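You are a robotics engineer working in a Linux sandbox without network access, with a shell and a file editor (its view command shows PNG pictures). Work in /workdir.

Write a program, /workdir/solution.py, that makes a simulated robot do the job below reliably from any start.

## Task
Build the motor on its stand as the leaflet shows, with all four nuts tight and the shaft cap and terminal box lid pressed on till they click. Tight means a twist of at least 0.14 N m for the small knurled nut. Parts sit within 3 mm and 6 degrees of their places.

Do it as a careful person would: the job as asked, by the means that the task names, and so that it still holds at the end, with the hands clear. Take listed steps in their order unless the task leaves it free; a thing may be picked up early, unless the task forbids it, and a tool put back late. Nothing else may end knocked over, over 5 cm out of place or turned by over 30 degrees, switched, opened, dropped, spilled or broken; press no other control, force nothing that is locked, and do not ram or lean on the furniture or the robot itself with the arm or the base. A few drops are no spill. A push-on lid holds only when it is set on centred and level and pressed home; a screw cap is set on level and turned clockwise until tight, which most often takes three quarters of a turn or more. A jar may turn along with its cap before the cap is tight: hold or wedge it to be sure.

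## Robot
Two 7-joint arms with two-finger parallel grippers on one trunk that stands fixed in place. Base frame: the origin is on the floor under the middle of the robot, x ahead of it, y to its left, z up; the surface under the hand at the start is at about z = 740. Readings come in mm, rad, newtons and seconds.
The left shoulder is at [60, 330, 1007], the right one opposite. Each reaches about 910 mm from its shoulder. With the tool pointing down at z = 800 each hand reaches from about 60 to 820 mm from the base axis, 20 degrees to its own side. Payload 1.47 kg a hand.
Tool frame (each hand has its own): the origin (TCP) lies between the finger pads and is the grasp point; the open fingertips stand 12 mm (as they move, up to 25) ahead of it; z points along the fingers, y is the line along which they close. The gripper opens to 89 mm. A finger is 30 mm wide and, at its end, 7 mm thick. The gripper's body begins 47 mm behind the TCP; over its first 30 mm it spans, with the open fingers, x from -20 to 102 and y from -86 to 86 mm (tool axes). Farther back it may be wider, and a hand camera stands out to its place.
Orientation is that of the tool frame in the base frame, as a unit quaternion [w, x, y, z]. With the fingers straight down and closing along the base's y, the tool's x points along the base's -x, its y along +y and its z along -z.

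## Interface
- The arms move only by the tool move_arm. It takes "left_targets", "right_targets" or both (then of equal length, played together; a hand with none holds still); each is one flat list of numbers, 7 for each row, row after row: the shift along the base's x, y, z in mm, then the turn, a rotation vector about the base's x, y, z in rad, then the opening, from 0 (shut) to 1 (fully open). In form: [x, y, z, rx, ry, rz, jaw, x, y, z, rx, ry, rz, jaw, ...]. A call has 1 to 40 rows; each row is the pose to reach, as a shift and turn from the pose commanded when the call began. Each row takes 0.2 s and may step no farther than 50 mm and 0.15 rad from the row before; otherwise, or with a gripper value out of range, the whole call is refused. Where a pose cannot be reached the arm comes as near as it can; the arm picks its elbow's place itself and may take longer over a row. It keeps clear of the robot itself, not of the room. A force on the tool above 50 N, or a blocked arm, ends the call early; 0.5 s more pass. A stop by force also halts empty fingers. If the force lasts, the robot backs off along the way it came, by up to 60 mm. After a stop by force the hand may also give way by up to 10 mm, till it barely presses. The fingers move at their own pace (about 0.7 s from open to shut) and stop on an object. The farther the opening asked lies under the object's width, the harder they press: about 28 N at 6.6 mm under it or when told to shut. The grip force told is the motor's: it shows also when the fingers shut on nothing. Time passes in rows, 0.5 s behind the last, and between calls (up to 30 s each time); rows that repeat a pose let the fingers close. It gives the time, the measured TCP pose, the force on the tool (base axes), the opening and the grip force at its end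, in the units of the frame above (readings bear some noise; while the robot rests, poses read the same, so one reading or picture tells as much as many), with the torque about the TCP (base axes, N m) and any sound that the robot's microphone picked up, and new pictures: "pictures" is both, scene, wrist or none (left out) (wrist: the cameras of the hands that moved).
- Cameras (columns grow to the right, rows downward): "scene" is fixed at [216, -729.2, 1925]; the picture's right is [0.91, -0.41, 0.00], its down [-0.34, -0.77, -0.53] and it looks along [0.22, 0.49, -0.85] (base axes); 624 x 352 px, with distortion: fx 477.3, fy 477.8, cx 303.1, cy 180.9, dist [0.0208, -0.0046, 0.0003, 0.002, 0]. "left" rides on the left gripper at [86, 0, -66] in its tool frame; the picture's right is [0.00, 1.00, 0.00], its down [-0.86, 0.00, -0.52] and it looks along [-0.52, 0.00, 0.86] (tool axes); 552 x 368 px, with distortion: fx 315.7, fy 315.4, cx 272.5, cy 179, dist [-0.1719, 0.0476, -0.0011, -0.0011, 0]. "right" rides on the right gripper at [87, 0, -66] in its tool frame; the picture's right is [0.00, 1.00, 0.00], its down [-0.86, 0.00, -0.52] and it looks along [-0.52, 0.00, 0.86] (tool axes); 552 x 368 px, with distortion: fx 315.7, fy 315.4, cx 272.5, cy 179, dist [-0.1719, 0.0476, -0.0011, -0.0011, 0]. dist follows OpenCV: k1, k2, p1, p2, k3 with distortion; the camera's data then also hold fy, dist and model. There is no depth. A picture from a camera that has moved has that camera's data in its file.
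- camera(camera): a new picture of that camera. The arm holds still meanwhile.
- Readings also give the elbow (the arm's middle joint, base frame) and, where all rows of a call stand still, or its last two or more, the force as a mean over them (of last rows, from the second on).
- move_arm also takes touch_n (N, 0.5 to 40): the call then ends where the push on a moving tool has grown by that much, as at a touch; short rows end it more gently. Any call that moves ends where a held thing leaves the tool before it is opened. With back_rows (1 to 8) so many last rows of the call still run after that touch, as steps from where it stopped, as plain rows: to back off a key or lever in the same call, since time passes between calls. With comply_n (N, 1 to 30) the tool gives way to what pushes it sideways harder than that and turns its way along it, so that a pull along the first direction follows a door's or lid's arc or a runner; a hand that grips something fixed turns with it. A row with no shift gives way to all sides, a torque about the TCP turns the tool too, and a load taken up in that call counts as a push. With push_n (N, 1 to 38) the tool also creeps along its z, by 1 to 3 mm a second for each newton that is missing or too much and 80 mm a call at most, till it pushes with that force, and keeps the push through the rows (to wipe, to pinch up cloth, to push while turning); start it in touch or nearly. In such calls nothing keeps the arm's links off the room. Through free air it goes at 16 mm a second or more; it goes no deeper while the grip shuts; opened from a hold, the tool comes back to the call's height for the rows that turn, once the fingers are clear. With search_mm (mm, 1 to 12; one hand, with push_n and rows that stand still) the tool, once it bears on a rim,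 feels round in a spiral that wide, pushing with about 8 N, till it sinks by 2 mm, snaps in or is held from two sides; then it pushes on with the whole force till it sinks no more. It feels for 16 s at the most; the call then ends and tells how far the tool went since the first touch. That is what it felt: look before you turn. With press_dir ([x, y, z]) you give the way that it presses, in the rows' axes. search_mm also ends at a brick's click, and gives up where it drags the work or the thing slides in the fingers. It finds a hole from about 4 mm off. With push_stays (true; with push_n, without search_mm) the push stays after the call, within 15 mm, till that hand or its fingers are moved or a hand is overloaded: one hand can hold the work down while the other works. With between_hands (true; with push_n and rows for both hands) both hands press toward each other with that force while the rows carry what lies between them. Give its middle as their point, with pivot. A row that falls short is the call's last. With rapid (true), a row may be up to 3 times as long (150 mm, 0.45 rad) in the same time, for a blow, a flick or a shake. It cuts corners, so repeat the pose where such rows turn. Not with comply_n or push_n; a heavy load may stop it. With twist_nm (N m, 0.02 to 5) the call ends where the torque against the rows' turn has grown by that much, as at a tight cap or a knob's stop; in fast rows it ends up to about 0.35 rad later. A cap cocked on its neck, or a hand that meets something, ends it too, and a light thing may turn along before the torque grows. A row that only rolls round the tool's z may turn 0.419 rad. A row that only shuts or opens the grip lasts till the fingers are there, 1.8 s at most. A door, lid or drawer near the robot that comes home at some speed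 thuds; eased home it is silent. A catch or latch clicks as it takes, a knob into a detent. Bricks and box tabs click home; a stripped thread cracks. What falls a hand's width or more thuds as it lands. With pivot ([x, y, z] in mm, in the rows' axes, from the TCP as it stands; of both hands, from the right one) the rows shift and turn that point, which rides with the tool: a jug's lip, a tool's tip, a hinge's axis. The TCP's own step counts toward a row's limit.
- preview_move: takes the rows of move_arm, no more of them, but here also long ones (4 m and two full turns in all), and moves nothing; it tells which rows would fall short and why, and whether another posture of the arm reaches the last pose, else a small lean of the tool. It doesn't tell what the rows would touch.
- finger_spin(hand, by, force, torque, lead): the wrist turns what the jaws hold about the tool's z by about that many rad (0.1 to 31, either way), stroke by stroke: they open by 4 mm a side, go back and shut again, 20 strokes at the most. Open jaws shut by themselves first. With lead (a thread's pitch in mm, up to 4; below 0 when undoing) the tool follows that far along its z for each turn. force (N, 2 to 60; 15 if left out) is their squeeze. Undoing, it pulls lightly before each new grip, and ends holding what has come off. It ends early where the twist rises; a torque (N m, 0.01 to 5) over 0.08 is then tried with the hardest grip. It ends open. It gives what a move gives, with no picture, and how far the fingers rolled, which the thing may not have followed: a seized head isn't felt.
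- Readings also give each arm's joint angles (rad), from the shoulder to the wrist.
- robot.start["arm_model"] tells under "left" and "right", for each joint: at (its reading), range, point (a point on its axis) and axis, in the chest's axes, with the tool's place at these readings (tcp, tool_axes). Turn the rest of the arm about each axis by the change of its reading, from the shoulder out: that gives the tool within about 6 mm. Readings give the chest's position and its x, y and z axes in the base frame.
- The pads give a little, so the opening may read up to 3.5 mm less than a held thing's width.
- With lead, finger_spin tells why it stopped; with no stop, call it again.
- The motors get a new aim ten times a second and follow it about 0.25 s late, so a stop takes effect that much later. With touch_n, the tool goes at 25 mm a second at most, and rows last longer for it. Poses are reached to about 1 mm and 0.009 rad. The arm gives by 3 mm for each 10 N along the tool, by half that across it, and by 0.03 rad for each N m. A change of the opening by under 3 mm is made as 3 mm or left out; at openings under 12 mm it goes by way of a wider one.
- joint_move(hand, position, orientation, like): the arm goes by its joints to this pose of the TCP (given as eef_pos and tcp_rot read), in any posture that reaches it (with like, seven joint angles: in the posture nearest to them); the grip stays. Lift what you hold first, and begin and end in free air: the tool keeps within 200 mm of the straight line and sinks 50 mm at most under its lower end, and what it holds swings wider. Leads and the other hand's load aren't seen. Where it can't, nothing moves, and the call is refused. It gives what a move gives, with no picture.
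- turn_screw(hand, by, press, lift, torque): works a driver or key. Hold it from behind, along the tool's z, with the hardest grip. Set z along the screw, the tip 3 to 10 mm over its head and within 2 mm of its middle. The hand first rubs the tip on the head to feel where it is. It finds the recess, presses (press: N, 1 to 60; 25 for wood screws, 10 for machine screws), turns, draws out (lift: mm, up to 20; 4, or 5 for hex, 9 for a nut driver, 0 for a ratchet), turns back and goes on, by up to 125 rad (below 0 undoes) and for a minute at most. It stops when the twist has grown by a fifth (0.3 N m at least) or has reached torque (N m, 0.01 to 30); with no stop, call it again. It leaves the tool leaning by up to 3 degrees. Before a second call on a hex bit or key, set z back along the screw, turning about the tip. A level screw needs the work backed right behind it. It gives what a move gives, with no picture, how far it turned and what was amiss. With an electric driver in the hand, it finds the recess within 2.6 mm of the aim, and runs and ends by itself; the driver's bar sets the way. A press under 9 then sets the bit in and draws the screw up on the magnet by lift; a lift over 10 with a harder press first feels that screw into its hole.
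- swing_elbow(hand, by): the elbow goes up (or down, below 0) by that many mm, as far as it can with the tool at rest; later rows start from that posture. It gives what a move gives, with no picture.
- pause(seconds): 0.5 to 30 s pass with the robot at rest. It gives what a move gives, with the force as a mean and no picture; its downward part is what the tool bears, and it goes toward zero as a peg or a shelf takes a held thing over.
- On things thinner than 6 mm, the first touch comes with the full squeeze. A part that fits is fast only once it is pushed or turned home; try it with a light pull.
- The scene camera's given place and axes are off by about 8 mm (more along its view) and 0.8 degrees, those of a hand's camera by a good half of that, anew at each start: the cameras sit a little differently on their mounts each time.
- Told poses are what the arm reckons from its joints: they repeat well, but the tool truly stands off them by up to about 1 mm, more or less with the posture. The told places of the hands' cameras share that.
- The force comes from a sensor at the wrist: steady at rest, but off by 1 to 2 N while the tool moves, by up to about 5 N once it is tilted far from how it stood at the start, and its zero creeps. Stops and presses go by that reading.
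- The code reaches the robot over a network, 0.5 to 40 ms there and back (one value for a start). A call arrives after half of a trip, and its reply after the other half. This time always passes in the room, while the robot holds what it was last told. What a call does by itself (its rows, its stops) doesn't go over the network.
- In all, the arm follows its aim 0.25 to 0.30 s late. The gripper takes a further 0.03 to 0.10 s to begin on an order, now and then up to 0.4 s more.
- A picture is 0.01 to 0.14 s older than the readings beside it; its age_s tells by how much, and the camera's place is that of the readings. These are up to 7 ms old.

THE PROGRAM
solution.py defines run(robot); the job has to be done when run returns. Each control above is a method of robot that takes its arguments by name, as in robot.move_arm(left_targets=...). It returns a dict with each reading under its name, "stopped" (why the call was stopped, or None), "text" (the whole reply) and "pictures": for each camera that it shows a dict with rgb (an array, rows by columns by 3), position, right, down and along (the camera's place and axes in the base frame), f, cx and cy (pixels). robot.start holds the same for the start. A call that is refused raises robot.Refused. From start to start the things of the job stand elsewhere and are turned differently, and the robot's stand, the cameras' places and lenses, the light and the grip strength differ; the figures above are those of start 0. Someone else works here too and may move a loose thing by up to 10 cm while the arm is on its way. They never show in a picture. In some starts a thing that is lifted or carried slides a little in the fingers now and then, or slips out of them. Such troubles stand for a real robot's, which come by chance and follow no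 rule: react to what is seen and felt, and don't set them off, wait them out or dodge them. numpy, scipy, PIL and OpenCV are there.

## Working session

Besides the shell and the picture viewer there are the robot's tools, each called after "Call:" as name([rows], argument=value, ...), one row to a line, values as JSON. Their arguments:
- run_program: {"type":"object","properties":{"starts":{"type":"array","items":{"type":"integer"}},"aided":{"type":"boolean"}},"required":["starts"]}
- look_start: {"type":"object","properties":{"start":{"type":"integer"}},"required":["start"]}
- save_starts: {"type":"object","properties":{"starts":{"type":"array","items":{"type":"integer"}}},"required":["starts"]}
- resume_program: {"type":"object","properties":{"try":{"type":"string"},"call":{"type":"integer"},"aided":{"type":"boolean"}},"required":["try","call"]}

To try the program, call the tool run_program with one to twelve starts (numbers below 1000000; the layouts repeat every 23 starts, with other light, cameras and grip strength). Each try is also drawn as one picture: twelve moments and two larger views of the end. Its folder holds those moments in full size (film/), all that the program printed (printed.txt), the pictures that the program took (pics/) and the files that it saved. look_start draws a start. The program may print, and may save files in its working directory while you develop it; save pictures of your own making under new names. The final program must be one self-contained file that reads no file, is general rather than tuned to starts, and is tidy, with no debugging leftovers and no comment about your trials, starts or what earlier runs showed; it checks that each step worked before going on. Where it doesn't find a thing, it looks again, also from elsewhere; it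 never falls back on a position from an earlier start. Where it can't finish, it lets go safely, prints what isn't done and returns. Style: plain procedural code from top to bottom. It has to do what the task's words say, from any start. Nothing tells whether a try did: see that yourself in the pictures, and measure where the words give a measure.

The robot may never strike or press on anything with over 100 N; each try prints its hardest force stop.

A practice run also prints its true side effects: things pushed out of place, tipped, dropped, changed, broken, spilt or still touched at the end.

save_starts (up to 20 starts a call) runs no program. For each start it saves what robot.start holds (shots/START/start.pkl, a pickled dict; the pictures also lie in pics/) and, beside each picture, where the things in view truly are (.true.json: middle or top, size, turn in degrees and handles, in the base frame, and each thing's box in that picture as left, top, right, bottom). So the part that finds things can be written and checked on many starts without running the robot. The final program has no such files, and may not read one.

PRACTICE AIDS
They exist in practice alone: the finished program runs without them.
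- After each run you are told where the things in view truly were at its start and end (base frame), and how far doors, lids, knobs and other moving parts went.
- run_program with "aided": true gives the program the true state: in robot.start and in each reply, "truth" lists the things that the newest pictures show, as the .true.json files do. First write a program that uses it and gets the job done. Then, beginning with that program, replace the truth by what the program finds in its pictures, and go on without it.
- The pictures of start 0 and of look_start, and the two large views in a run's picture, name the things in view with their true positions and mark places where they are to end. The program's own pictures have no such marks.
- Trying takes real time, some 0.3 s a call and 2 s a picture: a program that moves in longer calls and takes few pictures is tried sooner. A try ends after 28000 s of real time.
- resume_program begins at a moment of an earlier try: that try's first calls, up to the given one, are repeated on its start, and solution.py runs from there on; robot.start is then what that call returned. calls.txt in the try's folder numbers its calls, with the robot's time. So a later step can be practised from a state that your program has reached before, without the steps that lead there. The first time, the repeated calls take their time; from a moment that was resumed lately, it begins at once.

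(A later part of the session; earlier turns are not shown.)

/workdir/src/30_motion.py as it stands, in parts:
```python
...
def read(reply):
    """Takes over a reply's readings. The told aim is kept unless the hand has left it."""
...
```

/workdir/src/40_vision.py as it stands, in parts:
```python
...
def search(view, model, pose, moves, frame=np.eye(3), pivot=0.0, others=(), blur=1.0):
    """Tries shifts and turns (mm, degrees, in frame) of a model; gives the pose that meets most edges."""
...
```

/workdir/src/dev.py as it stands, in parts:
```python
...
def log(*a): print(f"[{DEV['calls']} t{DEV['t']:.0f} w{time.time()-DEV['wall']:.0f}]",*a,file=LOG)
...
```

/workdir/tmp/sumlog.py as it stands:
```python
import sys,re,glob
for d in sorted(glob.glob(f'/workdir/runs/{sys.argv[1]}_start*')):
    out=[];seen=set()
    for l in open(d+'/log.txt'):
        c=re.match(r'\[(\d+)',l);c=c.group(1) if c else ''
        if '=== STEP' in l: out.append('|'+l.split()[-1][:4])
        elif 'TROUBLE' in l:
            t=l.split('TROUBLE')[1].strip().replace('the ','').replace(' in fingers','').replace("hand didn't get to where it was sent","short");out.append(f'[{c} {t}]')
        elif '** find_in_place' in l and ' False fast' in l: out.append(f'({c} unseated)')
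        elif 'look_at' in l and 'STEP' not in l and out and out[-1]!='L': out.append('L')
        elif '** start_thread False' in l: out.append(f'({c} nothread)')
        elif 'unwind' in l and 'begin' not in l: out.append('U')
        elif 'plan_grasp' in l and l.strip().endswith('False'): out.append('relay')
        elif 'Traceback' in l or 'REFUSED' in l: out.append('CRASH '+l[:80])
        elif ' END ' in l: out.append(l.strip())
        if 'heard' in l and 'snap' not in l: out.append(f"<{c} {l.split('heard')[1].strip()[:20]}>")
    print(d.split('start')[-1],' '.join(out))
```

Call:
run_program(starts=[72,81,95,104,85,59,200,201,202,203,204,205], aided=true)

```text
start 72: the program ran to its end; ended at 583 s after 305 calls; force stops 0; side effects: none; picture: runs/022_start72/film.png
truly, at the start (base frame, mm): motor flange stand middle [716.0, 106.0, 798.0], turned 5.0 degrees; preload washer middle [469.0, 285.0, 759.0], turned -84.0 degrees; ball bearing middle [501.0, 141.0, 744.0], turned -100.0 degrees; fan motor stator middle [609.0, 268.0, 762.0], turned -149.0 degrees; cage rotor middle [785.0, 438.0, 822.0], turned -77.0 degrees; brass spacer middle [528.0, 407.0, 744.0], turned 170.0 degrees; ball bearing middle [620.0, 492.0, 744.0], turned -146.0 degrees; rear end shield middle [530.0, 28.0, 757.0], turned -14.0 degrees; shaft seal middle [425.0, -36.0, 744.0], turned -24.0 degrees; cooling fan middle [700.0, -137.0, 752.0], turned 42.0 degrees; run capacitor middle [693.0, 442.0, 771.0], turned -42.0 degrees; small knurled nut middle [564.0, 133.0, 750.0], turned -46.0 degrees; small knurled nut middle [513.0, -187.0, 750.0], turned -87.0 degrees; small knurled nut middle [452.0, 133.0, 750.0], turned -129.0 degrees; small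 knurled nut middle [585.0, -163.0, 750.0], turned -43.0 degrees; shaft cap middle [500.0, -74.0, 747.0], turned 164.0 degrees
truly, at the end (base frame, mm): motor flange stand middle [691.0, 120.0, 798.0], turned 6.0 degrees; fan motor stator middle [688.0, 120.0, 814.0], turned -174.0 degrees; cage rotor middle [688.0, 120.0, 831.0], turned -99.0 degrees; rear end shield middle [689.0, 120.0, 842.0], turned 6.0 degrees; shaft seal middle [425.0, -36.0, 744.0], turned -24.0 degrees; cooling fan middle [700.0, -137.0, 752.0], turned 42.0 degrees; run capacitor middle [693.0, 442.0, 771.0], turned -42.0 degrees; small knurled nut middle [623.0, 116.0, 798.0], turned -136.0 degrees; small knurled nut middle [513.0, -187.0, 750.0], turned -87.0 degrees; small knurled nut middle [717.0, 155.0, 858.0], turned 13.0 degrees; small knurled nut middle [585.0, -163.0, 750.0], turned -43.0 degrees; shaft cap middle [500.0, -74.0, 747.0], turned 164.0 degrees; terminal box lid middle [704.0, -30.0, 748.0], turned -165.0 degrees; washer rest middle [469.0, 285.0, 749.0], turned -84.0 degrees; red pole coil middle [625.0, -574.0, 752.0], turned 0.0 degrees; green pole coil middle [625.0, -662.0, 752.0], turned 170.0 degrees
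Not done: nut, nut, nut, seal, fan, cap, lid, capacitor (the right hand didn't get to where it was sent).

start 81: the program ran to its end; ended at 997 s after 475 calls; force stops 0; side effects: none; picture: runs/022_start81/film.png
truly, at the start (base frame, mm): motor flange stand middle [700.0, 110.0, 798.0], turned 0.0 degrees; preload washer middle [481.0, 202.0, 759.0], turned -66.0 degrees; ball bearing middle [719.0, 328.0, 744.0], turned -2.0 degrees; fan motor stator middle [633.0, 251.0, 762.0], turned 104.0 degrees; cage rotor middle [791.0, 413.0, 822.0], turned -69.0 degrees; brass spacer middle [489.0, 134.0, 744.0], turned 113.0 degrees; ball bearing middle [528.0, 427.0, 744.0], turned 66.0 degrees; rear end shield middle [576.0, -209.0, 757.0], turned -86.0 degrees; shaft seal middle [644.0, -100.0, 744.0], turned 44.0 degrees; cooling fan middle [768.0, -74.0, 752.0], turned -177.0 degrees; run capacitor middle [741.0, 243.0, 771.0], turned 100.0 degrees; small knurled nut middle [561.0, -40.0, 750.0], turned 108.0 degrees; small knurled nut middle [571.0, 15.0, 750.0], turned 16.0 degrees; small knurled nut middle [496.0, 7.0, 750.0], turned 87.0 degrees; small knurled nut middle [724.0, 5.0, 750.0], turned 6.0 degrees; shaft cap middle [641.0, -48.0, 747.0], turned -34.0 degrees
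truly, at the end (base frame, mm): motor flange stand middle [681.0, 121.0, 798.0], turned 2.0 degrees; fan motor stator middle [680.0, 121.0, 814.0], turned 2.0 degrees; rear end shield middle [680.0, 121.0, 841.0], turned -88.0 degrees; cooling fan middle [679.0, 121.0, 882.0], turned -144.0 degrees; run capacitor middle [610.0, 119.0, 819.0], turned -93.0 degrees; small knurled nut middle [712.0, 90.0, 858.0], turned -116.0 degrees; small knurled nut middle [648.0, 88.0, 858.0], turned -157.0 degrees; small knurled nut middle [646.0, 152.0, 858.0], turned -102.0 degrees; small knurled nut middle [710.0, 154.0, 858.0], turned -160.0 degrees; shaft cap middle [679.0, 121.0, 902.0], turned -17.0 degrees; terminal box lid middle [757.0, 124.0, 818.0], turned 92.0 degrees; washer rest middle [481.0, 202.0, 749.0], turned -66.0 degrees; short stepped mandrel middle [610.0, 670.0, 793.0], turned -90.0 degrees; red pole coil middle [625.0, -624.0, 752.0], turned 0.0 degrees

start 95: the program ran to its end; ended at 920 s after 447 calls; force stops 0; side effects: none; picture: runs/022_start95/film.png
truly, at the start (base frame, mm): motor flange stand middle [716.0, 106.0, 798.0], turned 5.0 degrees; preload washer middle [469.0, 285.0, 759.0], turned -84.0 degrees; ball bearing middle [501.0, 141.0, 744.0], turned -100.0 degrees; fan motor stator middle [609.0, 268.0, 762.0], turned -149.0 degrees; cage rotor middle [785.0, 438.0, 822.0], turned -77.0 degrees; brass spacer middle [528.0, 407.0, 744.0], turned 170.0 degrees; ball bearing middle [620.0, 492.0, 744.0], turned -146.0 degrees; rear end shield middle [530.0, 28.0, 757.0], turned -14.0 degrees; shaft seal middle [425.0, -36.0, 744.0], turned -24.0 degrees; cooling fan middle [700.0, -137.0, 752.0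], turned 42.0 degrees; run capacitor middle [693.0, 442.0, 771.0], turned -42.0 degrees; small knurled nut middle [564.0, 133.0, 750.0], turned -46.0 degrees; small knurled nut middle [513.0, -187.0, 750.0], turned -87.0 degrees; small knurled nut middle [452.0, 133.0, 750.0], turned -129.0 degrees; small knurled nut middle [585.0, -163.0, 750.0], turned -43.0 degrees; shaft cap middle [500.0, -74.0, 747.0], turned 164.0 degrees
truly, at the end (base frame, mm): motor flange stand middle [695.0, 119.0, 798.0], turned 5.0 degrees; fan motor stator middle [693.0, 119.0, 814.0], turned -175.0 degrees; rear end shield middle [692.0, 119.0, 841.0], turned 6.0 degrees; cooling fan middle [692.0, 119.0, 882.0], turned 92.0 degrees; run capacitor middle [624.0, 113.0, 819.0], turned 159.0 degrees; small knurled nut middle [721.0, 154.0, 858.0], turned -126.0 degrees; small knurled nut middle [658.0, 148.0, 858.0], turned 73.0 degrees; small knurled nut middle [664.0, 84.0, 858.0], turned 10.0 degrees; small knurled nut middle [727.0, 90.0, 858.0], turned 122.0 degrees; shaft cap middle [692.0, 119.0, 902.0], turned -176.0 degrees; terminal box lid middle [770.0, 126.0, 818.0], turned -85.0 degrees; washer rest middle [469.0, 285.0, 749.0], turned -84.0 degrees; red pole coil middle [625.0, -574.0, 752.0], turned 0.0 degrees; green pole coil middle [625.0, -662.0, 752.0], turned 170.0 degrees

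start 104: the program ran to its end; ended at 951 s after 465 calls; force stops 0; side effects: none; picture: runs/022_start104/film.png
truly, at the start (base frame, mm): motor flange stand middle [700.0, 110.0, 798.0], turned 0.0 degrees; preload washer middle [481.0, 202.0, 759.0], turned -66.0 degrees; ball bearing middle [719.0, 328.0, 744.0], turned -2.0 degrees; fan motor stator middle [633.0, 251.0, 762.0], turned 104.0 degrees; cage rotor middle [791.0, 413.0, 822.0], turned -69.0 degrees; brass spacer middle [489.0, 134.0, 744.0], turned 113.0 degrees; ball bearing middle [528.0, 427.0, 744.0], turned 66.0 degrees; rear end shield middle [576.0, -209.0, 757.0], turned -86.0 degrees; shaft seal middle [644.0, -100.0, 744.0], turned 44.0 degrees; cooling fan middle [768.0, -74.0, 752.0], turned -177.0 degrees; run capacitor middle [741.0, 243.0, 771.0], turned 100.0 degrees; small knurled nut middle [561.0, -40.0, 750.0], turned 108.0 degrees; small knurled nut middle [571.0, 15.0, 750.0], turned 16.0 degrees; small knurled nut middle [496.0, 7.0, 750.0], turned 87.0 degrees; small knurled nut middle [724.0, 5.0, 750.0], turned 6.0 degrees; shaft cap middle [641.0, -48.0, 747.0], turned -34.0 degrees
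truly, at the end (base frame, mm): motor flange stand middle [679.0, 116.0, 798.0], turned 1.0 degrees; fan motor stator middle [677.0, 115.0, 814.0], turned 1.0 degrees; rear end shield middle [676.0, 115.0, 841.0], turned -89.0 degrees; cooling fan middle [677.0, 115.0, 882.0], turned -157.0 degrees; run capacitor middle [608.0, 114.0, 819.0], turned -109.0 degrees; small knurled nut middle [709.0, 84.0, 858.0], turned -108.0 degrees; small knurled nut middle [645.0, 83.0, 858.0], turned -131.0 degrees; small knurled nut middle [644.0, 147.0, 858.0], turned -104.0 degrees; small knurled nut middle [708.0, 148.0, 858.0], turned -119.0 degrees; shaft cap middle [677.0, 115.0, 902.0], turned -19.0 degrees; terminal box lid middle [755.0, 117.0, 818.0], turned 91.0 degrees; washer rest middle [481.0, 202.0, 749.0], turned -66.0 degrees; short stepped mandrel middle [610.0, 670.0, 793.0], turned -90.0 degrees; red pole coil middle [625.0, -624.0, 752.0], turned 0.0 degrees

start 85: the program ran to its end; ended at 886 s after 418 calls; force stops 0; side effects: none; picture: runs/022_start85/film.png
truly, at the start (base frame, mm): motor flange stand middle [607.0, 42.0, 798.0], turned 29.0 degrees; preload washer middle [516.0, 240.0, 759.0], turned -82.0 degrees; ball bearing middle [427.0, 43.0, 744.0], turned -178.0 degrees; fan motor stator middle [619.0, 223.0, 762.0], turned 102.0 degrees; cage rotor middle [786.0, 323.0, 822.0], turned -73.0 degrees; brass spacer middle [414.0, 166.0, 744.0], turned -16.0 degrees; ball bearing middle [598.0, 313.0, 744.0], turned -177.0 degrees; rear end shield middle [819.0, -257.0, 757.0], turned -90.0 degrees; shaft seal middle [399.0, -176.0, 744.0], turned 34.0 degrees; cooling fan middle [641.0, -145.0, 752.0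], turned 40.0 degrees; run capacitor middle [412.0, 119.0, 771.0], turned 153.0 degrees; small knurled nut middle [478.0, -192.0, 750.0], turned -130.0 degrees; small knurled nut middle [550.0, -297.0, 750.0], turned 152.0 degrees; small knurled nut middle [492.0, -344.0, 750.0], turned 152.0 degrees; small knurled nut middle [500.0, -102.0, 750.0], turned -2.0 degrees; shaft cap middle [640.0, -298.0, 747.0], turned 9.0 degrees
truly, at the end (base frame, mm): motor flange stand middle [607.0, 42.0, 798.0], turned 29.0 degrees; fan motor stator middle [606.0, 40.0, 814.0], turned 119.0 degrees; rear end shield middle [604.0, 41.0, 841.0], turned 30.0 degrees; cooling fan middle [605.0, 41.0, 882.0], turned 55.0 degrees; run capacitor middle [545.0, 6.0, 819.0], turned 3.0 degrees; small knurled nut middle [593.0, -3.0, 858.0], turned -33.0 degrees; small knurled nut middle [562.0, 53.0, 858.0], turned -20.0 degrees; small knurled nut middle [617.0, 84.0, 858.0], turned -141.0 degrees; shaft cap middle [605.0, 41.0, 902.0], turned 39.0 degrees; short stepped mandrel middle [560.0, 620.0, 793.0], turned -90.0 degrees; washer rest middle [516.0, 240.0, 749.0], turned -82.0 degrees; red pole coil middle [575.0, -674.0, 752.0], turned 0.0 degrees

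start 59: the program ran to its end; ended at 880 s after 425 calls; force stops 0; side effects: none; picture: runs/022_start59/film.png
truly, at the start (base frame, mm): motor flange stand middle [555.0, -3.0, 798.0], turned -97.0 degrees; preload washer middle [471.0, 194.0, 759.0], turned -69.0 degrees; ball bearing middle [548.0, 145.0, 744.0], turned -58.0 degrees; fan motor stator middle [446.0, 432.0, 762.0], turned 22.0 degrees; cage rotor middle [632.0, 210.0, 822.0], turned -81.0 degrees; brass spacer middle [418.0, -93.0, 744.0], turned -4.0 degrees; ball bearing middle [333.0, 183.0, 744.0], turned -148.0 degrees; rear end shield middle [479.0, -179.0, 757.0], turned 5.0 degrees; shaft seal middle [342.0, -245.0, 744.0], turned 158.0 degrees; cooling fan middle [613.0, -329.0, 752.0], turned -46.0 degrees; run capacitor middle [381.0, 71.0, 771.0], turned 137.0 degrees; small knurled nut middle [704.0, -121.0, 750.0], turned -38.0 degrees; small knurled nut middle [521.0, -456.0, 750.0], turned 2.0 degrees; small knurled nut middle [459.0, -380.0, 750.0], turned 107.0 degrees; small knurled nut middle [500.0, -255.0, 750.0], turned 101.0 degrees; shaft cap middle [698.0, -244.0, 747.0], turned -62.0 degrees
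truly, at the end (base frame, mm): motor flange stand middle [555.0, -3.0, 798.0], turned -97.0 degrees; fan motor stator middle [555.0, -1.0, 814.0], turned -7.0 degrees; rear end shield middle [555.0, 0.0, 841.0], turned -7.0 degrees; cooling fan middle [555.0, -1.0, 882.0], turned -6.0 degrees; run capacitor middle [564.0, 67.0, 819.0], turned -110.0 degrees; small knurled nut middle [583.0, -36.0, 858.0], turned -31.0 degrees; small knurled nut middle [590.0, 27.0, 858.0], turned -169.0 degrees; small knurled nut middle [519.0, -29.0, 858.0], turned -85.0 degrees; small knurled nut middle [527.0, 35.0, 858.0], turned -81.0 degrees; shaft cap middle [555.0, -1.0, 902.0], turned -40.0 degrees; terminal box lid middle [546.0, -78.0, 819.0], turned -97.0 degrees; short stepped mandrel middle [510.0, 570.0, 793.0], turned -90.0 degrees; washer rest middle [471.0, 194.0, 749.0], turned -69.0 degrees; rotor holder middle [631.0, 210.0, 765.0], turned -81.0 degrees

start 200: the program ran to its end; ended at 942 s after 419 calls; force stops 0; side effects: none; picture: runs/022_start200/film.png
truly, at the start (base frame, mm): motor flange stand middle [607.0, 41.0, 798.0], turned 29.0 degrees; preload washer middle [516.0, 239.0, 759.0], turned -82.0 degrees; ball bearing middle [427.0, 43.0, 744.0], turned -178.0 degrees; fan motor stator middle [619.0, 223.0, 762.0], turned 102.0 degrees; cage rotor middle [786.0, 322.0, 822.0], turned -73.0 degrees; brass spacer middle [414.0, 166.0, 744.0], turned -16.0 degrees; ball bearing middle [598.0, 313.0, 744.0], turned -177.0 degrees; rear end shield middle [819.0, -257.0, 757.0], turned -90.0 degrees; shaft seal middle [399.0, -176.0, 744.0], turned 34.0 degrees; cooling fan middle [641.0, -145.0, 752.0], turned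 40.0 degrees; run capacitor middle [412.0, 119.0, 771.0], turned 153.0 degrees; small knurled nut middle [478.0, -192.0, 750.0], turned -130.0 degrees; small knurled nut middle [550.0, -297.0, 750.0], turned 152.0 degrees; small knurled nut middle [492.0, -344.0, 750.0], turned 152.0 degrees; small knurled nut middle [500.0, -102.0, 750.0], turned -2.0 degrees; shaft cap middle [640.0, -299.0, 747.0], turned 9.0 degrees
truly, at the end (base frame, mm): motor flange stand middle [607.0, 41.0, 798.0], turned 29.0 degrees; fan motor stator middle [605.0, 40.0, 814.0], turned 120.0 degrees; cage rotor middle [605.0, 41.0, 830.0], turned -102.0 degrees; rear end shield middle [605.0, 41.0, 841.0], turned -61.0 degrees; shaft seal middle [610.0, -70.0, 750.0], turned 115.0 degrees; cooling fan middle [641.0, -145.0, 752.0], turned 40.0 degrees; run capacitor middle [412.0, 119.0, 771.0], turned 153.0 degrees; small knurled nut middle [593.0, -3.0, 858.0], turned 24.0 degrees; small knurled nut middle [649.0, 28.0, 858.0], turned -58.0 degrees; small knurled nut middle [561.0, 53.0, 858.0], turned -34.0 degrees; small knurled nut middle [617.0, 84.0, 858.0], turned 159.0 degrees; shaft cap middle [640.0, -299.0, 747.0], turned 9.0 degrees; terminal box lid middle [398.0, -109.0, 748.0], turned -118.0 degrees; short stepped mandrel middle [560.0, 620.0, 793.0], turned -90.0 degrees; washer rest middle [516.0, 239.0, 749.0], turned -82.0 degrees; red pole coil middle [575.0, -674.0, 752.0], turned 0.0 degrees
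Not done: seal, fan, cap, lid, capacitor (the seal wasn't found).

start 201: the program ran to its end; ended at 531 s after 271 calls; force stops 0; side effects: none; picture: runs/022_start201/film.png
truly, at the start (base frame, mm): motor flange stand middle [631.0, -29.0, 798.0], turned -91.0 degrees; preload washer middle [447.0, 146.0, 759.0], turned -65.0 degrees; ball bearing middle [513.0, -105.0, 744.0], turned -1.0 degrees; fan motor stator middle [613.0, 156.0, 762.0], turned -40.0 degrees; cage rotor middle [649.0, 288.0, 822.0], turned -117.0 degrees; brass spacer middle [464.0, 233.0, 744.0], turned -163.0 degrees; ball bearing middle [812.0, 185.0, 744.0], turned 39.0 degrees; rear end shield middle [837.0, -332.0, 757.0], turned 93.0 degrees; shaft seal middle [727.0, -260.0, 744.0], turned -15.0 degrees; cooling fan middle [553.0, -301.0, 752.0], turned 20.0 degrees; run capacitor middle [612.0, -193.0, 771.0], turned 120.0 degrees; small knurled nut middle [423.0, -365.0, 750.0], turned 93.0 degrees; small knurled nut middle [516.0, 55.0, 750.0], turned -30.0 degrees; small knurled nut middle [429.0, -51.0, 750.0], turned -59.0 degrees; small knurled nut middle [731.0, -332.0, 750.0], turned 46.0 degrees; shaft cap middle [540.0, -207.0, 747.0], turned -92.0 degrees
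truly, at the end (base frame, mm): motor flange stand middle [631.0, -29.0, 798.0], turned -91.0 degrees; ball bearing middle [631.0, -26.0, 794.0], turned 28.0 degrees; fan motor stator middle [629.0, 222.0, 781.0], turned 62.0 degrees; cage rotor middle [649.0, 289.0, 822.0], turned -116.0 degrees; brass spacer middle [464.0, 233.0, 744.0], turned -163.0 degrees; ball bearing middle [812.0, 185.0, 744.0], turned 39.0 degrees; rear end shield middle [837.0, -332.0, 757.0], turned 93.0 degrees; shaft seal middle [727.0, -260.0, 744.0], turned -15.0 degrees; cooling fan middle [553.0, -301.0, 752.0], turned 20.0 degrees; run capacitor middle [612.0, -193.0, 771.0], turned 120.0 degrees; small knurled nut middle [423.0, -365.0, 750.0], turned 93.0 degrees; small knurled nut middle [516.0, 55.0, 750.0], turned -30.0 degrees; small knurled nut middle [731.0, -332.0, 750.0], turned 46.0 degrees; shaft cap middle [540.0, -207.0, 747.0], turned -92.0 degrees; terminal box lid middle [803.0, 65.0, 748.0], turned -127.0 degrees; rotor holder middle [650.0, 290.0, 765.0], turned -116.0 degrees
Not done: stator, rotor, spacer, bearing, shield, nut, nut, nut, nut, seal, fan, cap, lid, capacitor (the stator wasn't found).

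start 202: the program ran to its end; ended at 495 s after 248 calls; force stops 0; side effects: none; picture: runs/022_start202/film.png
truly, at the start (base frame, mm): motor flange stand middle [590.0, 59.0, 798.0], turned 166.0 degrees; preload washer middle [375.0, 279.0, 759.0], turned -92.0 degrees; ball bearing middle [666.0, 191.0, 744.0], turned 19.0 degrees; fan motor stator middle [401.0, 48.0, 762.0], turned 166.0 degrees; cage rotor middle [528.0, 426.0, 822.0], turned -67.0 degrees; brass spacer middle [508.0, 340.0, 744.0], turned -59.0 degrees; ball bearing middle [592.0, 255.0, 744.0], turned -170.0 degrees; rear end shield middle [507.0, -103.0, 757.0], turned 128.0 degrees; shaft seal middle [407.0, -87.0, 744.0], turned 55.0 degrees; cooling fan middle [542.0, -234.0, 752.0], turned -71.0 degrees; run capacitor middle [500.0, 269.0, 771.0], turned 48.0 degrees; small knurled nut middle [379.0, -163.0, 750.0], turned 161.0 degrees; small knurled nut middle [613.0, -139.0, 750.0], turned -107.0 degrees; small knurled nut middle [502.0, -321.0, 750.0], turned 137.0 degrees; small knurled nut middle [445.0, -247.0, 750.0], turned -86.0 degrees; shaft cap middle [461.0, -319.0, 747.0], turned 98.0 degrees
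truly, at the end (base frame, mm): motor flange stand middle [590.0, 59.0, 798.0], turned 166.0 degrees; fan motor stator middle [592.0, 59.0, 814.0], turned -105.0 degrees; cage rotor middle [592.0, 58.0, 830.0], turned -114.0 degrees; ball bearing middle [592.0, 58.0, 850.0], turned 177.0 degrees; rear end shield middle [535.0, -30.0, 780.0], turned 137.0 degrees; shaft seal middle [407.0, -87.0, 744.0], turned 55.0 degrees; cooling fan middle [542.0, -234.0, 752.0], turned -71.0 degrees; run capacitor middle [500.0, 269.0, 771.0], turned 48.0 degrees; small knurled nut middle [379.0, -163.0, 750.0], turned 161.0 degrees; small knurled nut middle [613.0, -139.0, 750.0], turned -107.0 degrees; small knurled nut middle [502.0, -321.0, 750.0], turned 137.0 degrees; small knurled nut middle [445.0, -247.0, 750.0], turned -86.0 degrees; shaft cap middle [461.0, -319.0, 747.0], turned 98.0 degrees; rotor holder middle [528.0, 426.0, 765.0], turned -67.0 degrees; washer rest middle [375.0, 279.0, 749.0], turned -92.0 degrees; short stepped mandrel middle [510.0, 670.0, 793.0], turned -90.0 degrees
Not done: shield, nut, nut, nut, nut, seal, fan, cap, lid, capacitor (the shield wasn't found).

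start 203: the program ran to its end; ended at 960 s after 456 calls; force stops 0; side effects: none; picture: runs/022_start203/film.png
truly, at the start (base frame, mm): motor flange stand middle [633.0, -11.0, 798.0], turned -89.0 degrees; preload washer middle [508.0, 143.0, 759.0], turned -108.0 degrees; ball bearing middle [544.0, 357.0, 744.0], turned 16.0 degrees; fan motor stator middle [549.0, 263.0, 762.0], turned 127.0 degrees; cage rotor middle [674.0, 255.0, 822.0], turned -101.0 degrees; brass spacer middle [604.0, 363.0, 744.0], turned 94.0 degrees; ball bearing middle [427.0, 97.0, 744.0], turned 12.0 degrees; rear end shield middle [570.0, -197.0, 757.0], turned 105.0 degrees; shaft seal middle [524.0, -305.0, 744.0], turned -113.0 degrees; cooling fan middle [649.0, -336.0, 752.0], turned 31.0 degrees; run capacitor middle [766.0, -28.0, 771.0], turned 155.0 degrees; small knurled nut middle [528.0, -105.0, 750.0], turned -127.0 degrees; small knurled nut middle [482.0, -128.0, 750.0], turned -139.0 degrees; small knurled nut middle [524.0, 54.0, 750.0], turned -51.0 degrees; small knurled nut middle [487.0, 5.0, 750.0], turned 163.0 degrees; shaft cap middle [475.0, -300.0, 747.0], turned -122.0 degrees
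truly, at the end (base frame, mm): motor flange stand middle [633.0, -11.0, 798.0], turned -89.0 degrees; fan motor stator middle [634.0, -9.0, 814.0], turned -179.0 degrees; cage rotor middle [633.0, -9.0, 830.0], turned -136.0 degrees; rear end shield middle [633.0, -8.0, 841.0], turned 90.0 degrees; run capacitor middle [633.0, 60.0, 819.0], turned -174.0 degrees; small knurled nut middle [665.0, -40.0, 858.0], turned -158.0 degrees; small knurled nut middle [665.0, 24.0, 858.0], turned 160.0 degrees; small knurled nut middle [601.0, 23.0, 858.0], turned -147.0 degrees; small knurled nut middle [601.0, -41.0, 858.0], turned -104.0 degrees; terminal box lid middle [634.0, -87.0, 818.0], turned 1.0 degrees; short stepped mandrel middle [610.0, 570.0, 793.0], turned -90.0 degrees; washer rest middle [508.0, 143.0, 749.0], turned -108.0 degrees; rotor holder middle [674.0, 255.0, 765.0], turned -101.0 degrees

start 204: the program ran to its end; ended at 340 s after 156 calls; force stops 0; side effects: none; picture: runs/022_start204/film.png
truly, at the start (base frame, mm): motor flange stand middle [479.0, -8.0, 798.0], turned 37.0 degrees; preload washer middle [386.0, 184.0, 759.0], turned -85.0 degrees; ball bearing middle [443.0, 352.0, 744.0], turned 147.0 degrees; fan motor stator middle [506.0, 183.0, 762.0], turned 44.0 degrees; cage rotor middle [528.0, 315.0, 822.0], turned -84.0 degrees; brass spacer middle [720.0, 108.0, 744.0], turned -38.0 degrees; ball bearing middle [352.0, 344.0, 744.0], turned 39.0 degrees; rear end shield middle [436.0, -200.0, 757.0], turned 145.0 degrees; shaft seal middle [451.0, -432.0, 744.0], turned 6.0 degrees; cooling fan middle [480.0, -351.0, 752.0], turned 69.0 degrees; run capacitor middle [672.0, 203.0, 771.0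], turned -177.0 degrees; small knurled nut middle [325.0, -243.0, 750.0], turned -20.0 degrees; small knurled nut middle [336.0, -180.0, 750.0], turned 123.0 degrees; small knurled nut middle [628.0, -298.0, 750.0], turned 44.0 degrees; small knurled nut middle [702.0, -252.0, 750.0], turned -28.0 degrees; shaft cap middle [600.0, -407.0, 747.0], turned -85.0 degrees
truly, at the end (base frame, mm): motor flange stand middle [479.0, -8.0, 798.0], turned 37.0 degrees; preload washer middle [467.0, 13.0, 802.0], turned -56.0 degrees; ball bearing middle [443.0, 352.0, 744.0], turned 147.0 degrees; fan motor stator middle [506.0, 183.0, 762.0], turned 44.0 degrees; cage rotor middle [528.0, 315.0, 822.0], turned -84.0 degrees; brass spacer middle [720.0, 108.0, 744.0], turned -38.0 degrees; ball bearing middle [352.0, 344.0, 744.0], turned 39.0 degrees; rear end shield middle [436.0, -200.0, 757.0], turned 145.0 degrees; shaft seal middle [451.0, -432.0, 744.0], turned 6.0 degrees; cooling fan middle [480.0, -351.0, 752.0], turned 69.0 degrees; run capacitor middle [672.0, 203.0, 771.0], turned -177.0 degrees; small knurled nut middle [325.0, -243.0, 750.0], turned -20.0 degrees; small knurled nut middle [336.0, -180.0, 750.0], turned 123.0 degrees; small knurled nut middle [628.0, -298.0, 750.0], turned 44.0 degrees; small knurled nut middle [702.0, -252.0, 750.0], turned -28.0 degrees; shaft cap middle [600.0, -407.0, 747.0], turned -85.0 degrees
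Not done: washer, bearing, stator, rotor, spacer, bearing, shield, nut, nut, nut, nut, seal, fan, cap, lid, capacitor (the washer wasn't found).

start 205: the program ran to its end; ended at 390 s after 187 calls; force stops 0; side effects: none; picture: runs/022_start205/film.png
truly, at the start (base frame, mm): motor flange stand middle [504.0, 80.0, 798.0], turned -180.0 degrees; preload washer middle [361.0, 277.0, 759.0], turned -91.0 degrees; ball bearing middle [339.0, 468.0, 744.0], turned 155.0 degrees; fan motor stator middle [587.0, 239.0, 762.0], turned -82.0 degrees; cage rotor middle [501.0, 424.0, 822.0], turned -118.0 degrees; brass spacer middle [474.0, 306.0, 744.0], turned -33.0 degrees; ball bearing middle [439.0, 193.0, 744.0], turned -64.0 degrees; rear end shield middle [400.0, -93.0, 757.0], turned -89.0 degrees; shaft seal middle [508.0, -245.0, 744.0], turned -162.0 degrees; cooling fan middle [692.0, -224.0, 752.0], turned -74.0 degrees; run capacitor middle [678.0, -2.0, 771.0], turned -142.0 degrees; small knurled nut middle [571.0, -58.0, 750.0], turned 71.0 degrees; small knurled nut middle [330.0, 56.0, 750.0], turned 119.0 degrees; small knurled nut middle [565.0, -330.0, 750.0], turned 5.0 degrees; small knurled nut middle [646.0, -128.0, 750.0], turned -156.0 degrees; shaft cap middle [422.0, -206.0, 747.0], turned 35.0 degrees
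truly, at the end (base frame, mm): motor flange stand middle [504.0, 80.0, 798.0], turned -180.0 degrees; ball bearing middle [339.0, 468.0, 744.0], turned 155.0 degrees; fan motor stator middle [529.0, 123.0, 822.0], turned -165.0 degrees; cage rotor middle [501.0, 424.0, 822.0], turned -118.0 degrees; brass spacer middle [474.0, 306.0, 744.0], turned -33.0 degrees; ball bearing middle [506.0, 80.0, 794.0], turned -37.0 degrees; rear end shield middle [400.0, -93.0, 757.0], turned -89.0 degrees; shaft seal middle [508.0, -245.0, 744.0], turned -162.0 degrees; run capacitor middle [678.0, -2.0, 771.0], turned -142.0 degrees; small knurled nut middle [571.0, -58.0, 750.0], turned 71.0 degrees; small knurled nut middle [330.0, 56.0, 750.0], turned 119.0 degrees; small knurled nut middle [565.0, -330.0, 750.0], turned 5.0 degrees; shaft cap middle [422.0, -206.0, 747.0], turned 35.0 degrees; terminal box lid middle [575.0, -152.0, 748.0], turned -17.0 degrees; rotor holder middle [501.0, 424.0, 765.0], turned -118.0 degrees; washer rest middle [361.0, 277.0, 749.0], turned -91.0 degrees
Not done: stator, rotor, spacer, bearing, shield, nut, nut, nut, nut, seal, fan, cap, lid, capacitor (the stator wasn't found).
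```

```bash
cd /workdir; python3 tmp/sumlog.py 022
```

```text
104 |wash |bear |stat |roto |spac |bear |shie relay |nut relay |nut |nut |nut |seal relay |fan relay |cap |lid |capa [465 t951 w2540] END 16
200 |wash |bear |stat |roto [95 drop rotor] [97 rotor slipped out of fingers] |spac |bear |shie relay |nut |nut |nut |nut |seal [336 drop seal] [338 seal slipped out of fingers] relay relay relay relay relay [369 fingers didn't get hold of seal] relay relay relay relay relay relay [393 seal wasn't found] relay relay relay relay relay relay [416 seal wasn't found] [419 t942 w2462] END 11
201 |wash [43 drop washer] [45 washer slipped out of fingers] [64 fingers didn't get hold of washer] [74 fingers didn't get hold of washer] [84 fingers didn't get hold of washer] [95 fingers didn't get hold of washer] [107 fingers didn't get hold of washer] [115 fingers didn't get hold of washer] [125 fingers didn't get hold of washer] |bear |stat [178 drop stator] [180 stator slipped out of fingers] [228 stator wasn't found] [268 stator wasn't found] [271 t531 w1083] END 2
202 |wash |bear |stat U |roto |spac |bear |shie [163 drop shield] [165 shield slipped out of fingers] [207 shield wasn't found] [245 shield wasn't found] [248 t495 w1089] END 6
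203 |wash |bear |stat |roto [102 drop rotor] [104 rotor slipped out of fingers] |spac [133 drop spacer] [135 spacer slipped out of fingers] |bear |shie |nut |nut |nut U |nut |seal |fan |cap [378 drop cap] <379 : thud> [380 cap slipped out of fingers] |lid [405 lid slipped out of fingers] |capa relay [456 t960 w2612] END 16
204 |wash [43 drop washer] [45 washer slipped out of fingers] U [107 washer wasn't found] [153 washer wasn't found] [156 t340 w661] END 0
205 |wash |bear |stat [84 drop stator] [86 stator slipped out of fingers] [139 stator wasn't found] [184 stator wasn't found] [187 t390 w782] END 2
59 |wash |bear |stat |roto |spac |bear [144 bearing slipped out of fingers] |shie |nut |nut |nut |nut |seal |fan |cap |lid |capa [425 t880 w2497] END 16
72 |wash |bear |stat |roto [128 rotor slipped out of fingers] |spac |bear |shie |nut [208 nut slipped out of fingers] relay U [229 fingers met something beside nut] relay [240 fingers met something beside nut] |nut relay relay [278 right short] relay [281 right short] relay [284 right short] relay [287 right short] relay [290 right short] relay [293 right short] relay [296 right short] relay [299 right short] relay [302 right short] [305 t583 w1807] END 8
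81 |wash |bear |stat |roto |spac |bear |shie relay [149 shield slipped out of fingers] relay [176 shield slipped out of fingers] |nut relay [206 nut slipped out of fingers] relay |nut |nut |nut |seal relay |fan relay |cap |lid |capa [475 t997 w2619] END 16
85 |wash |bear |stat |roto |spac |bear |shie relay relay |nut |nut |nut |nut |seal |fan |cap |lid |capa [418 t886 w2588] END 16
95 |wash |bear |stat |roto |spac |bear |shie |nut |nut |nut relay |nut |seal |fan relay |cap |lid |capa [447 t920 w2573] END 16
```

```bash
cd /workdir; python3 - <<'EOF'
import glob,re
for d in sorted(glob.glob('runs/01[5-9]_*')+glob.glob('runs/02*')):
    L=open(d+'/log.txt').read().split('\n')
    for i,l in enumerate(L):
        if 'slipped out' in l and 'TROUBLE' in l and not any('INJECT' in x for x in L[max(0,i-4):i]):
            if 'slipped out' in L[i-1]: continue
            print('==',d[5:],l.split('TROUBLE')[1])
            for x in L[i-3:i]:
                if re.search(r'\] [LR] ',x):
                    x=re.sub(r' T \[.*?\] j1,7 \[.*?\]','',x);x=re.sub(r' w\d+','',x);x=re.sub(r'\s+',' ',x);print('   ',x[:260])
EOF
```

```text
== 016_start36  the nut slipped out of the fingers
    [395 t850] R start_thread<set_in 4 p [591.7 27.1 890.1] tip 125.1 yaw -298/0 gap 20.7 28N F [-0.1 -2.6 -4.1] 
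    [396 t851] R rise<set_in 2 p [591.5 26.3 894.8] tip 129.8 yaw -298/0 gap 20.0 28N F [ 5.5 0.2 -17.1] 
    [397 t852] R travel<line_up 24 p [592.7 26.7 976. ] tip 211.4 yaw -297/0 gap 4.8 0N F [ 0.6 -0.4 -0.5] stopped in row 3 (right hand): the held thing left the tool; the commanded pose is now the measured one
== 016_start40  the stator slipped out of the fingers
    [82 t154] L grasp<do_step 1 p [612.6 156.6 768.5] tip 16.4 yaw 50/0 gap 88.8 0N F [ 0.7 -0.1 0.7] 
    [83 t155] L grasp<do_step 2 p [612.8 156.2 768.9] tip 14.1 yaw 50/0 gap 81.8 21N F [ 2.9 -1.8 0.5] 
    [84 t157] L rise<grasp 4 p [613.2 156.7 804.9] tip 45.6 yaw 50/0 gap 66.7 0N F [0.1 0.4 0.3] stopped in row 4 (left hand): the held thing left the tool; the commanded pose is now the measured one
== 016_start40  the nut slipped out of the fingers
    [251 t500] R rise<grasp 4 p [428.7 -51.4 812.3] tip 47.3 yaw -195/0 gap 20.5 20N F [ 0.7 0.4 -0.1] 
    [252 t502] R travel<line_up 31 p [428.3 -51.5 937.1] tip 172.5 yaw -195/-0 gap 5.3 0N F [0.7 0.5 0.3] stopped in row 5 (right hand): the held thing left the tool; the commanded pose is now the measured one
== 016_start41  the nut slipped out of the fingers
    [199 t399] L start_thread<set_in 4 p [631.5 82.2 890.1] tip 125.1 yaw 12/0 gap 20.6 28N F [ 0.5 -1. -2.1] 
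    [200 t400] L rise<set_in 2 p [630.7 82.9 892.5] tip 127.5 yaw 12/-0 gap 20.6 28N F [ 5.2 -3.4 -17.4] 
    [201 t401] L travel<line_up 25 p [631.7 82. 954.3] tip 189.7 yaw 13/0 gap 5.6 0N F [ 0.2 -0.3 0. ] stopped in row 3 (left hand): the held thing left the tool; the commanded pose is now the measured one
== 016_start42  the rotor slipped out of the fingers
    [126 t210] L grasp<do_step 2 p [675.1 256. 887.9] tip 122.9 yaw 120/0 gap 17.6 0N F [-0.3 0. -0.1] 
    [127 t211] L grasp<do_step 2 p [675.1 255.9 888.1] tip 123.3 yaw 120/0 gap 7.6 27N F [-0.4 -0.1 0.4] 
    [128 t212] L rise<grasp 5 p [674.6 255.9 943.5] tip 179.2 yaw 120/0 gap 0.0 22N F [-0.5 -0.2 -0.2] stopped in row 5 (left hand): the held thing left the tool; the commanded pose is now the measured one
== 016_start42  the spacer slipped out of the fingers
    [154 t251] L rise<grasp 4 p [604.8 361.8 802. ] tip 37.0 yaw 30/0 gap 16.0 26N F [-0.2 -0.3 0. ] 
    [155 t252] L travel<line_up 18 p [608.7 311.6 958.3] tip 193.9 yaw 26/0 gap 2.4 0N F [-0.1 -0.5 0. ] stopped in row 7 (left hand): the held thing left the tool; the commanded pose is now the measured one
== 016_start45  the spacer slipped out of the fingers
    [183 t327] L travel<set_down 26 p [396.7 67.1 960.9] tip 196.4 yaw 141/15 gap 2.5 0N F [ 0.6 -0.3 0. ] heard: thud | stopped in row 12 (left hand): the held thing left the tool; the commanded pose is now the measured one
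== 016_start45  the nut slipped out of the fingers
    [267 t469] L start_thread<set_in 4 p [ 600.2 -101.5 889.2] tip 124.2 yaw -3/0 gap 20.9 29N F [ 1.3 -1. -1.7] 
    [268 t470] L rise<set_in 2 p [ 599.3 -101.4 890.3] tip 125.3 yaw -3/0 gap 20.9 28N F [ 6.3 -5.5 -17.5] 
    [269 t471] L travel<line_up 25 p [ 598.6 -101.1 956.3] tip 191.6 yaw -3/0 gap 6.1 0N F [ 0.7 -0.4 -0.7] stopped in row 3 (left hand): the held thing left the tool; the commanded pose is now the measured one
== 017_start51  the nut slipped out of the fingers
    [266 t565] R rise<grasp 3 p [ 681.2 -252.9 801.3] tip 36.3 yaw -210/0 gap 20.9 28N F [ 0.4 0. -0.1] 
    [267 t568] R travel<line_up 24 p [ 652.7 -207.3 855.8] tip 91.2 yaw -170/-0 gap 4.8 0N F [ 0.8 -0.1 0.3] stopped in row 7 (right hand): the held thing left the tool; the commanded pose is now the measured one
== 021_start56  the bearing slipped out of the fingers
    [128 t226] L rise<grasp 3 p [342.6 279.5 794.3] tip 29.6 yaw 120/0 gap 29.5 28N F [0.1 0.2 0. ] 
    [129 t229] L travel<line_up 20 p [423.9 105.4 876.4] tip 111.4 yaw 97/0 gap 14.8 0N F [0.1 0.6 0.4] stopped in row 11 (left hand): the held thing left the tool; the commanded pose is now the measured one
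== 021_start56  the cap slipped out of the fingers
    [347 t741] R rise<grasp 3 p [ 558.9 -418.9 792.4] tip 27.4 yaw -195/0 gap 17.6 28N F [-0.1 0.1 0.3] 
    [348 t744] R travel<line_up 25 p [ 506.4 -155.9 860.9] tip 96.4 yaw -165/-0 gap 3.6 0N F [-0.7 -0.6 0. ] stopped in row 14 (right hand): the held thing left the tool; the commanded pose is now the measured one
== 021_start56  the cap slipped out of the fingers
    [365 t786] L travel<set_down 29 p [407.3 149.2 826.9] tip 62.5 yaw 246/14 gap 2.2 0N F [0.8 0. 0.3] heard: thud | stopped in row 24 (left hand): the held thing left the tool; the commanded pose is now the measured one
== 021_start59  the nut slipped out of the fingers
    [256 t536] R rise<grasp 3 p [ 458.7 -379.2 800.9] tip 35.9 yaw -180/0 gap 20.0 28N F [ 0.2 -0.3 -0.1] 
    [257 t543] R travel<line_up 40 p [ 498.2 -151.3 848.5] tip 83.9 yaw -62/-0 gap 4.8 0N F [-0.2 -0.6 -0.1] stopped in row 30 (right hand): the held thing left the tool; the commanded pose is now the measured one
== 021_start59  the nut slipped out of the fingers
    [326 t713] R grasp<bring 1 p [519. -27.5 885.6] tip 121.0 yaw -135/0 gap 30.8 0N F [0.1 0.1 0.4] 
    [327 t715] R grasp<bring 2 p [519.7 -28.2 885.2] tip 120.2 yaw -135/0 gap 20.8 28N F [ 2.2 -1.4 0.3] 
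    [328 t716] R rise<grasp 3 p [518.3 -26. 910.9] tip 146.2 yaw -135/0 gap 6.0 0N F [-0.2 -0.2 0.8] stopped in row 3 (right hand): the held thing left the tool; the commanded pose is now the measured one
== 021_start85  the bearing slipped out of the fingers
    [128 t226] L rise<grasp 3 p [596.5 313.5 793. ] tip 28.3 yaw 105/0 gap 29.1 28N F [-0.2 -0.6 -0.3] 
    [129 t229] L travel<line_up 18 p [603.2 121.9 905.5] tip 140.5 yaw 83/0 gap 14.8 0N F [ 0.2 -0.3 0.3] stopped in row 12 (left hand): the held thing left the tool; the commanded pose is now the measured one
== 022_start203  the lid slipped out of the fingers
    [403 t868] R grasp<bring 1 p [ 686.8 -181. 770.8] tip 9.1 yaw -251/0 gap 55.7 0N F [-0.3 1.1 -0.5] 
    [404 t869] R grasp<bring 2 p [ 686.8 -181.1 771. ] tip 7.8 yaw -251/0 gap 46.1 28N F [-0.2 0.7 0.8] 
    [405 t870] R rise<grasp 3 p [ 686.3 -181.4 795. ] tip 30.4 yaw -251/0 gap 30.4 0N F [-0.7 0.8 -0.6] stopped in row 3 (right hand): the held thing left the tool; the commanded pose is now the measured one
== 022_start59  the bearing slipped out of the fingers
    [142 t258] L grasp<bring 1 p [333.2 182.6 769.2] tip 5.3 yaw 75/0 gap 39.6 0N F [ 0. 0.2 -0.1] 
    [143 t260] L grasp<bring 2 p [333.1 182.7 769.3] tip 4.6 yaw 75/0 gap 29.2 28N F [0.2 0.2 0. ] 
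    [144 t261] L rise<grasp 3 p [333.5 182.5 794.5] tip 29.5 yaw 75/0 gap 14.4 0N F [ 0.1 0.4 -0.1] stopped in row 3 (left hand): the held thing left the tool; the commanded pose is now the measured one
== 022_start72  the rotor slipped out of the fingers
    [126 t220] L grasp<bring 2 p [779.3 437.8 888.6] tip 123.6 yaw 180/-10 gap 17.6 0N F [-0.4 -0.4 0.6] 
    [127 t221] L grasp<bring 2 p [779.2 438. 888.5] tip 123.7 yaw 180/-10 gap 7.6 28N F [-0.3 0. 0.2] 
    [128 t223] L rise<grasp 5 p [779.1 437.8 944.3] tip 180.0 yaw 180/-10 gap 0.0 22N F [-0.4 -0.5 0.2] stopped in row 5 (left hand): the held thing left the tool; the commanded pose is now the measured one
== 022_start72  the nut slipped out of the fingers
    [207 t356] L travel<travel 28 p [647.3 145.3 947.9] tip 182.9 yaw 180/-0 gap 20.8 0N F [ 0.5 -0.6 0. ] 
    [208 t356] L travel<travel 24 p [648.8 146.5 948.4] tip 183.8 yaw 183/-0 gap 5.2 0N F [ 0.3 -0.2 0.9] stopped in row 1 (left hand): the held thing left the tool; the commanded pose is now the measured one
== 022_start81  the shield slipped out of the fingers
    [147 t268] R grasp<bring 1 p [ 575.9 -208.8 788.9] tip 26.1 yaw -86/0 gap 48.8 0N F [0.1 0.2 0.7] 
    [148 t269] R grasp<bring 2 p [ 575.9 -208.8 789. ] tip 25.0 yaw -86/0 gap 38.8 27N F [0.1 0. 0.4] 
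    [149 t270] R rise<grasp 3 p [ 575.9 -208.8 815.3] tip 50.4 yaw -86/0 gap 24.0 0N F [ 0.1 -0.1 0.4] stopped in row 3 (right hand): the held thing left the tool; the commanded pose is now the measured one
== 022_start81  the shield slipped out of the fingers
    [175 t316] L rise<grasp 3 p [507.2 91.9 817.2] tip 52.9 yaw 120/0 gap 36.0 2N F [ 0.8 0. -0.1] 
    [176 t317] L travel<travel 14 p [507.2 91.7 821.2] tip 56.3 yaw 120/-0 gap 23.6 0N F [ 0.6 -0.6 -0.3] stopped in row 1 (left hand): the held thing left the tool; the commanded pose is now the measured one
== 022_start81  the nut slipped out of the fingers
    [206 t370] R travel<travel 19 p [690.5 15.3 856. ] tip 91.4 yaw -163/-10 gap 5.2 0N F [ 0.2 0.2 -0.1] stopped in row 4 (right hand): the held thing left the tool; the commanded pose is now the measured one
```

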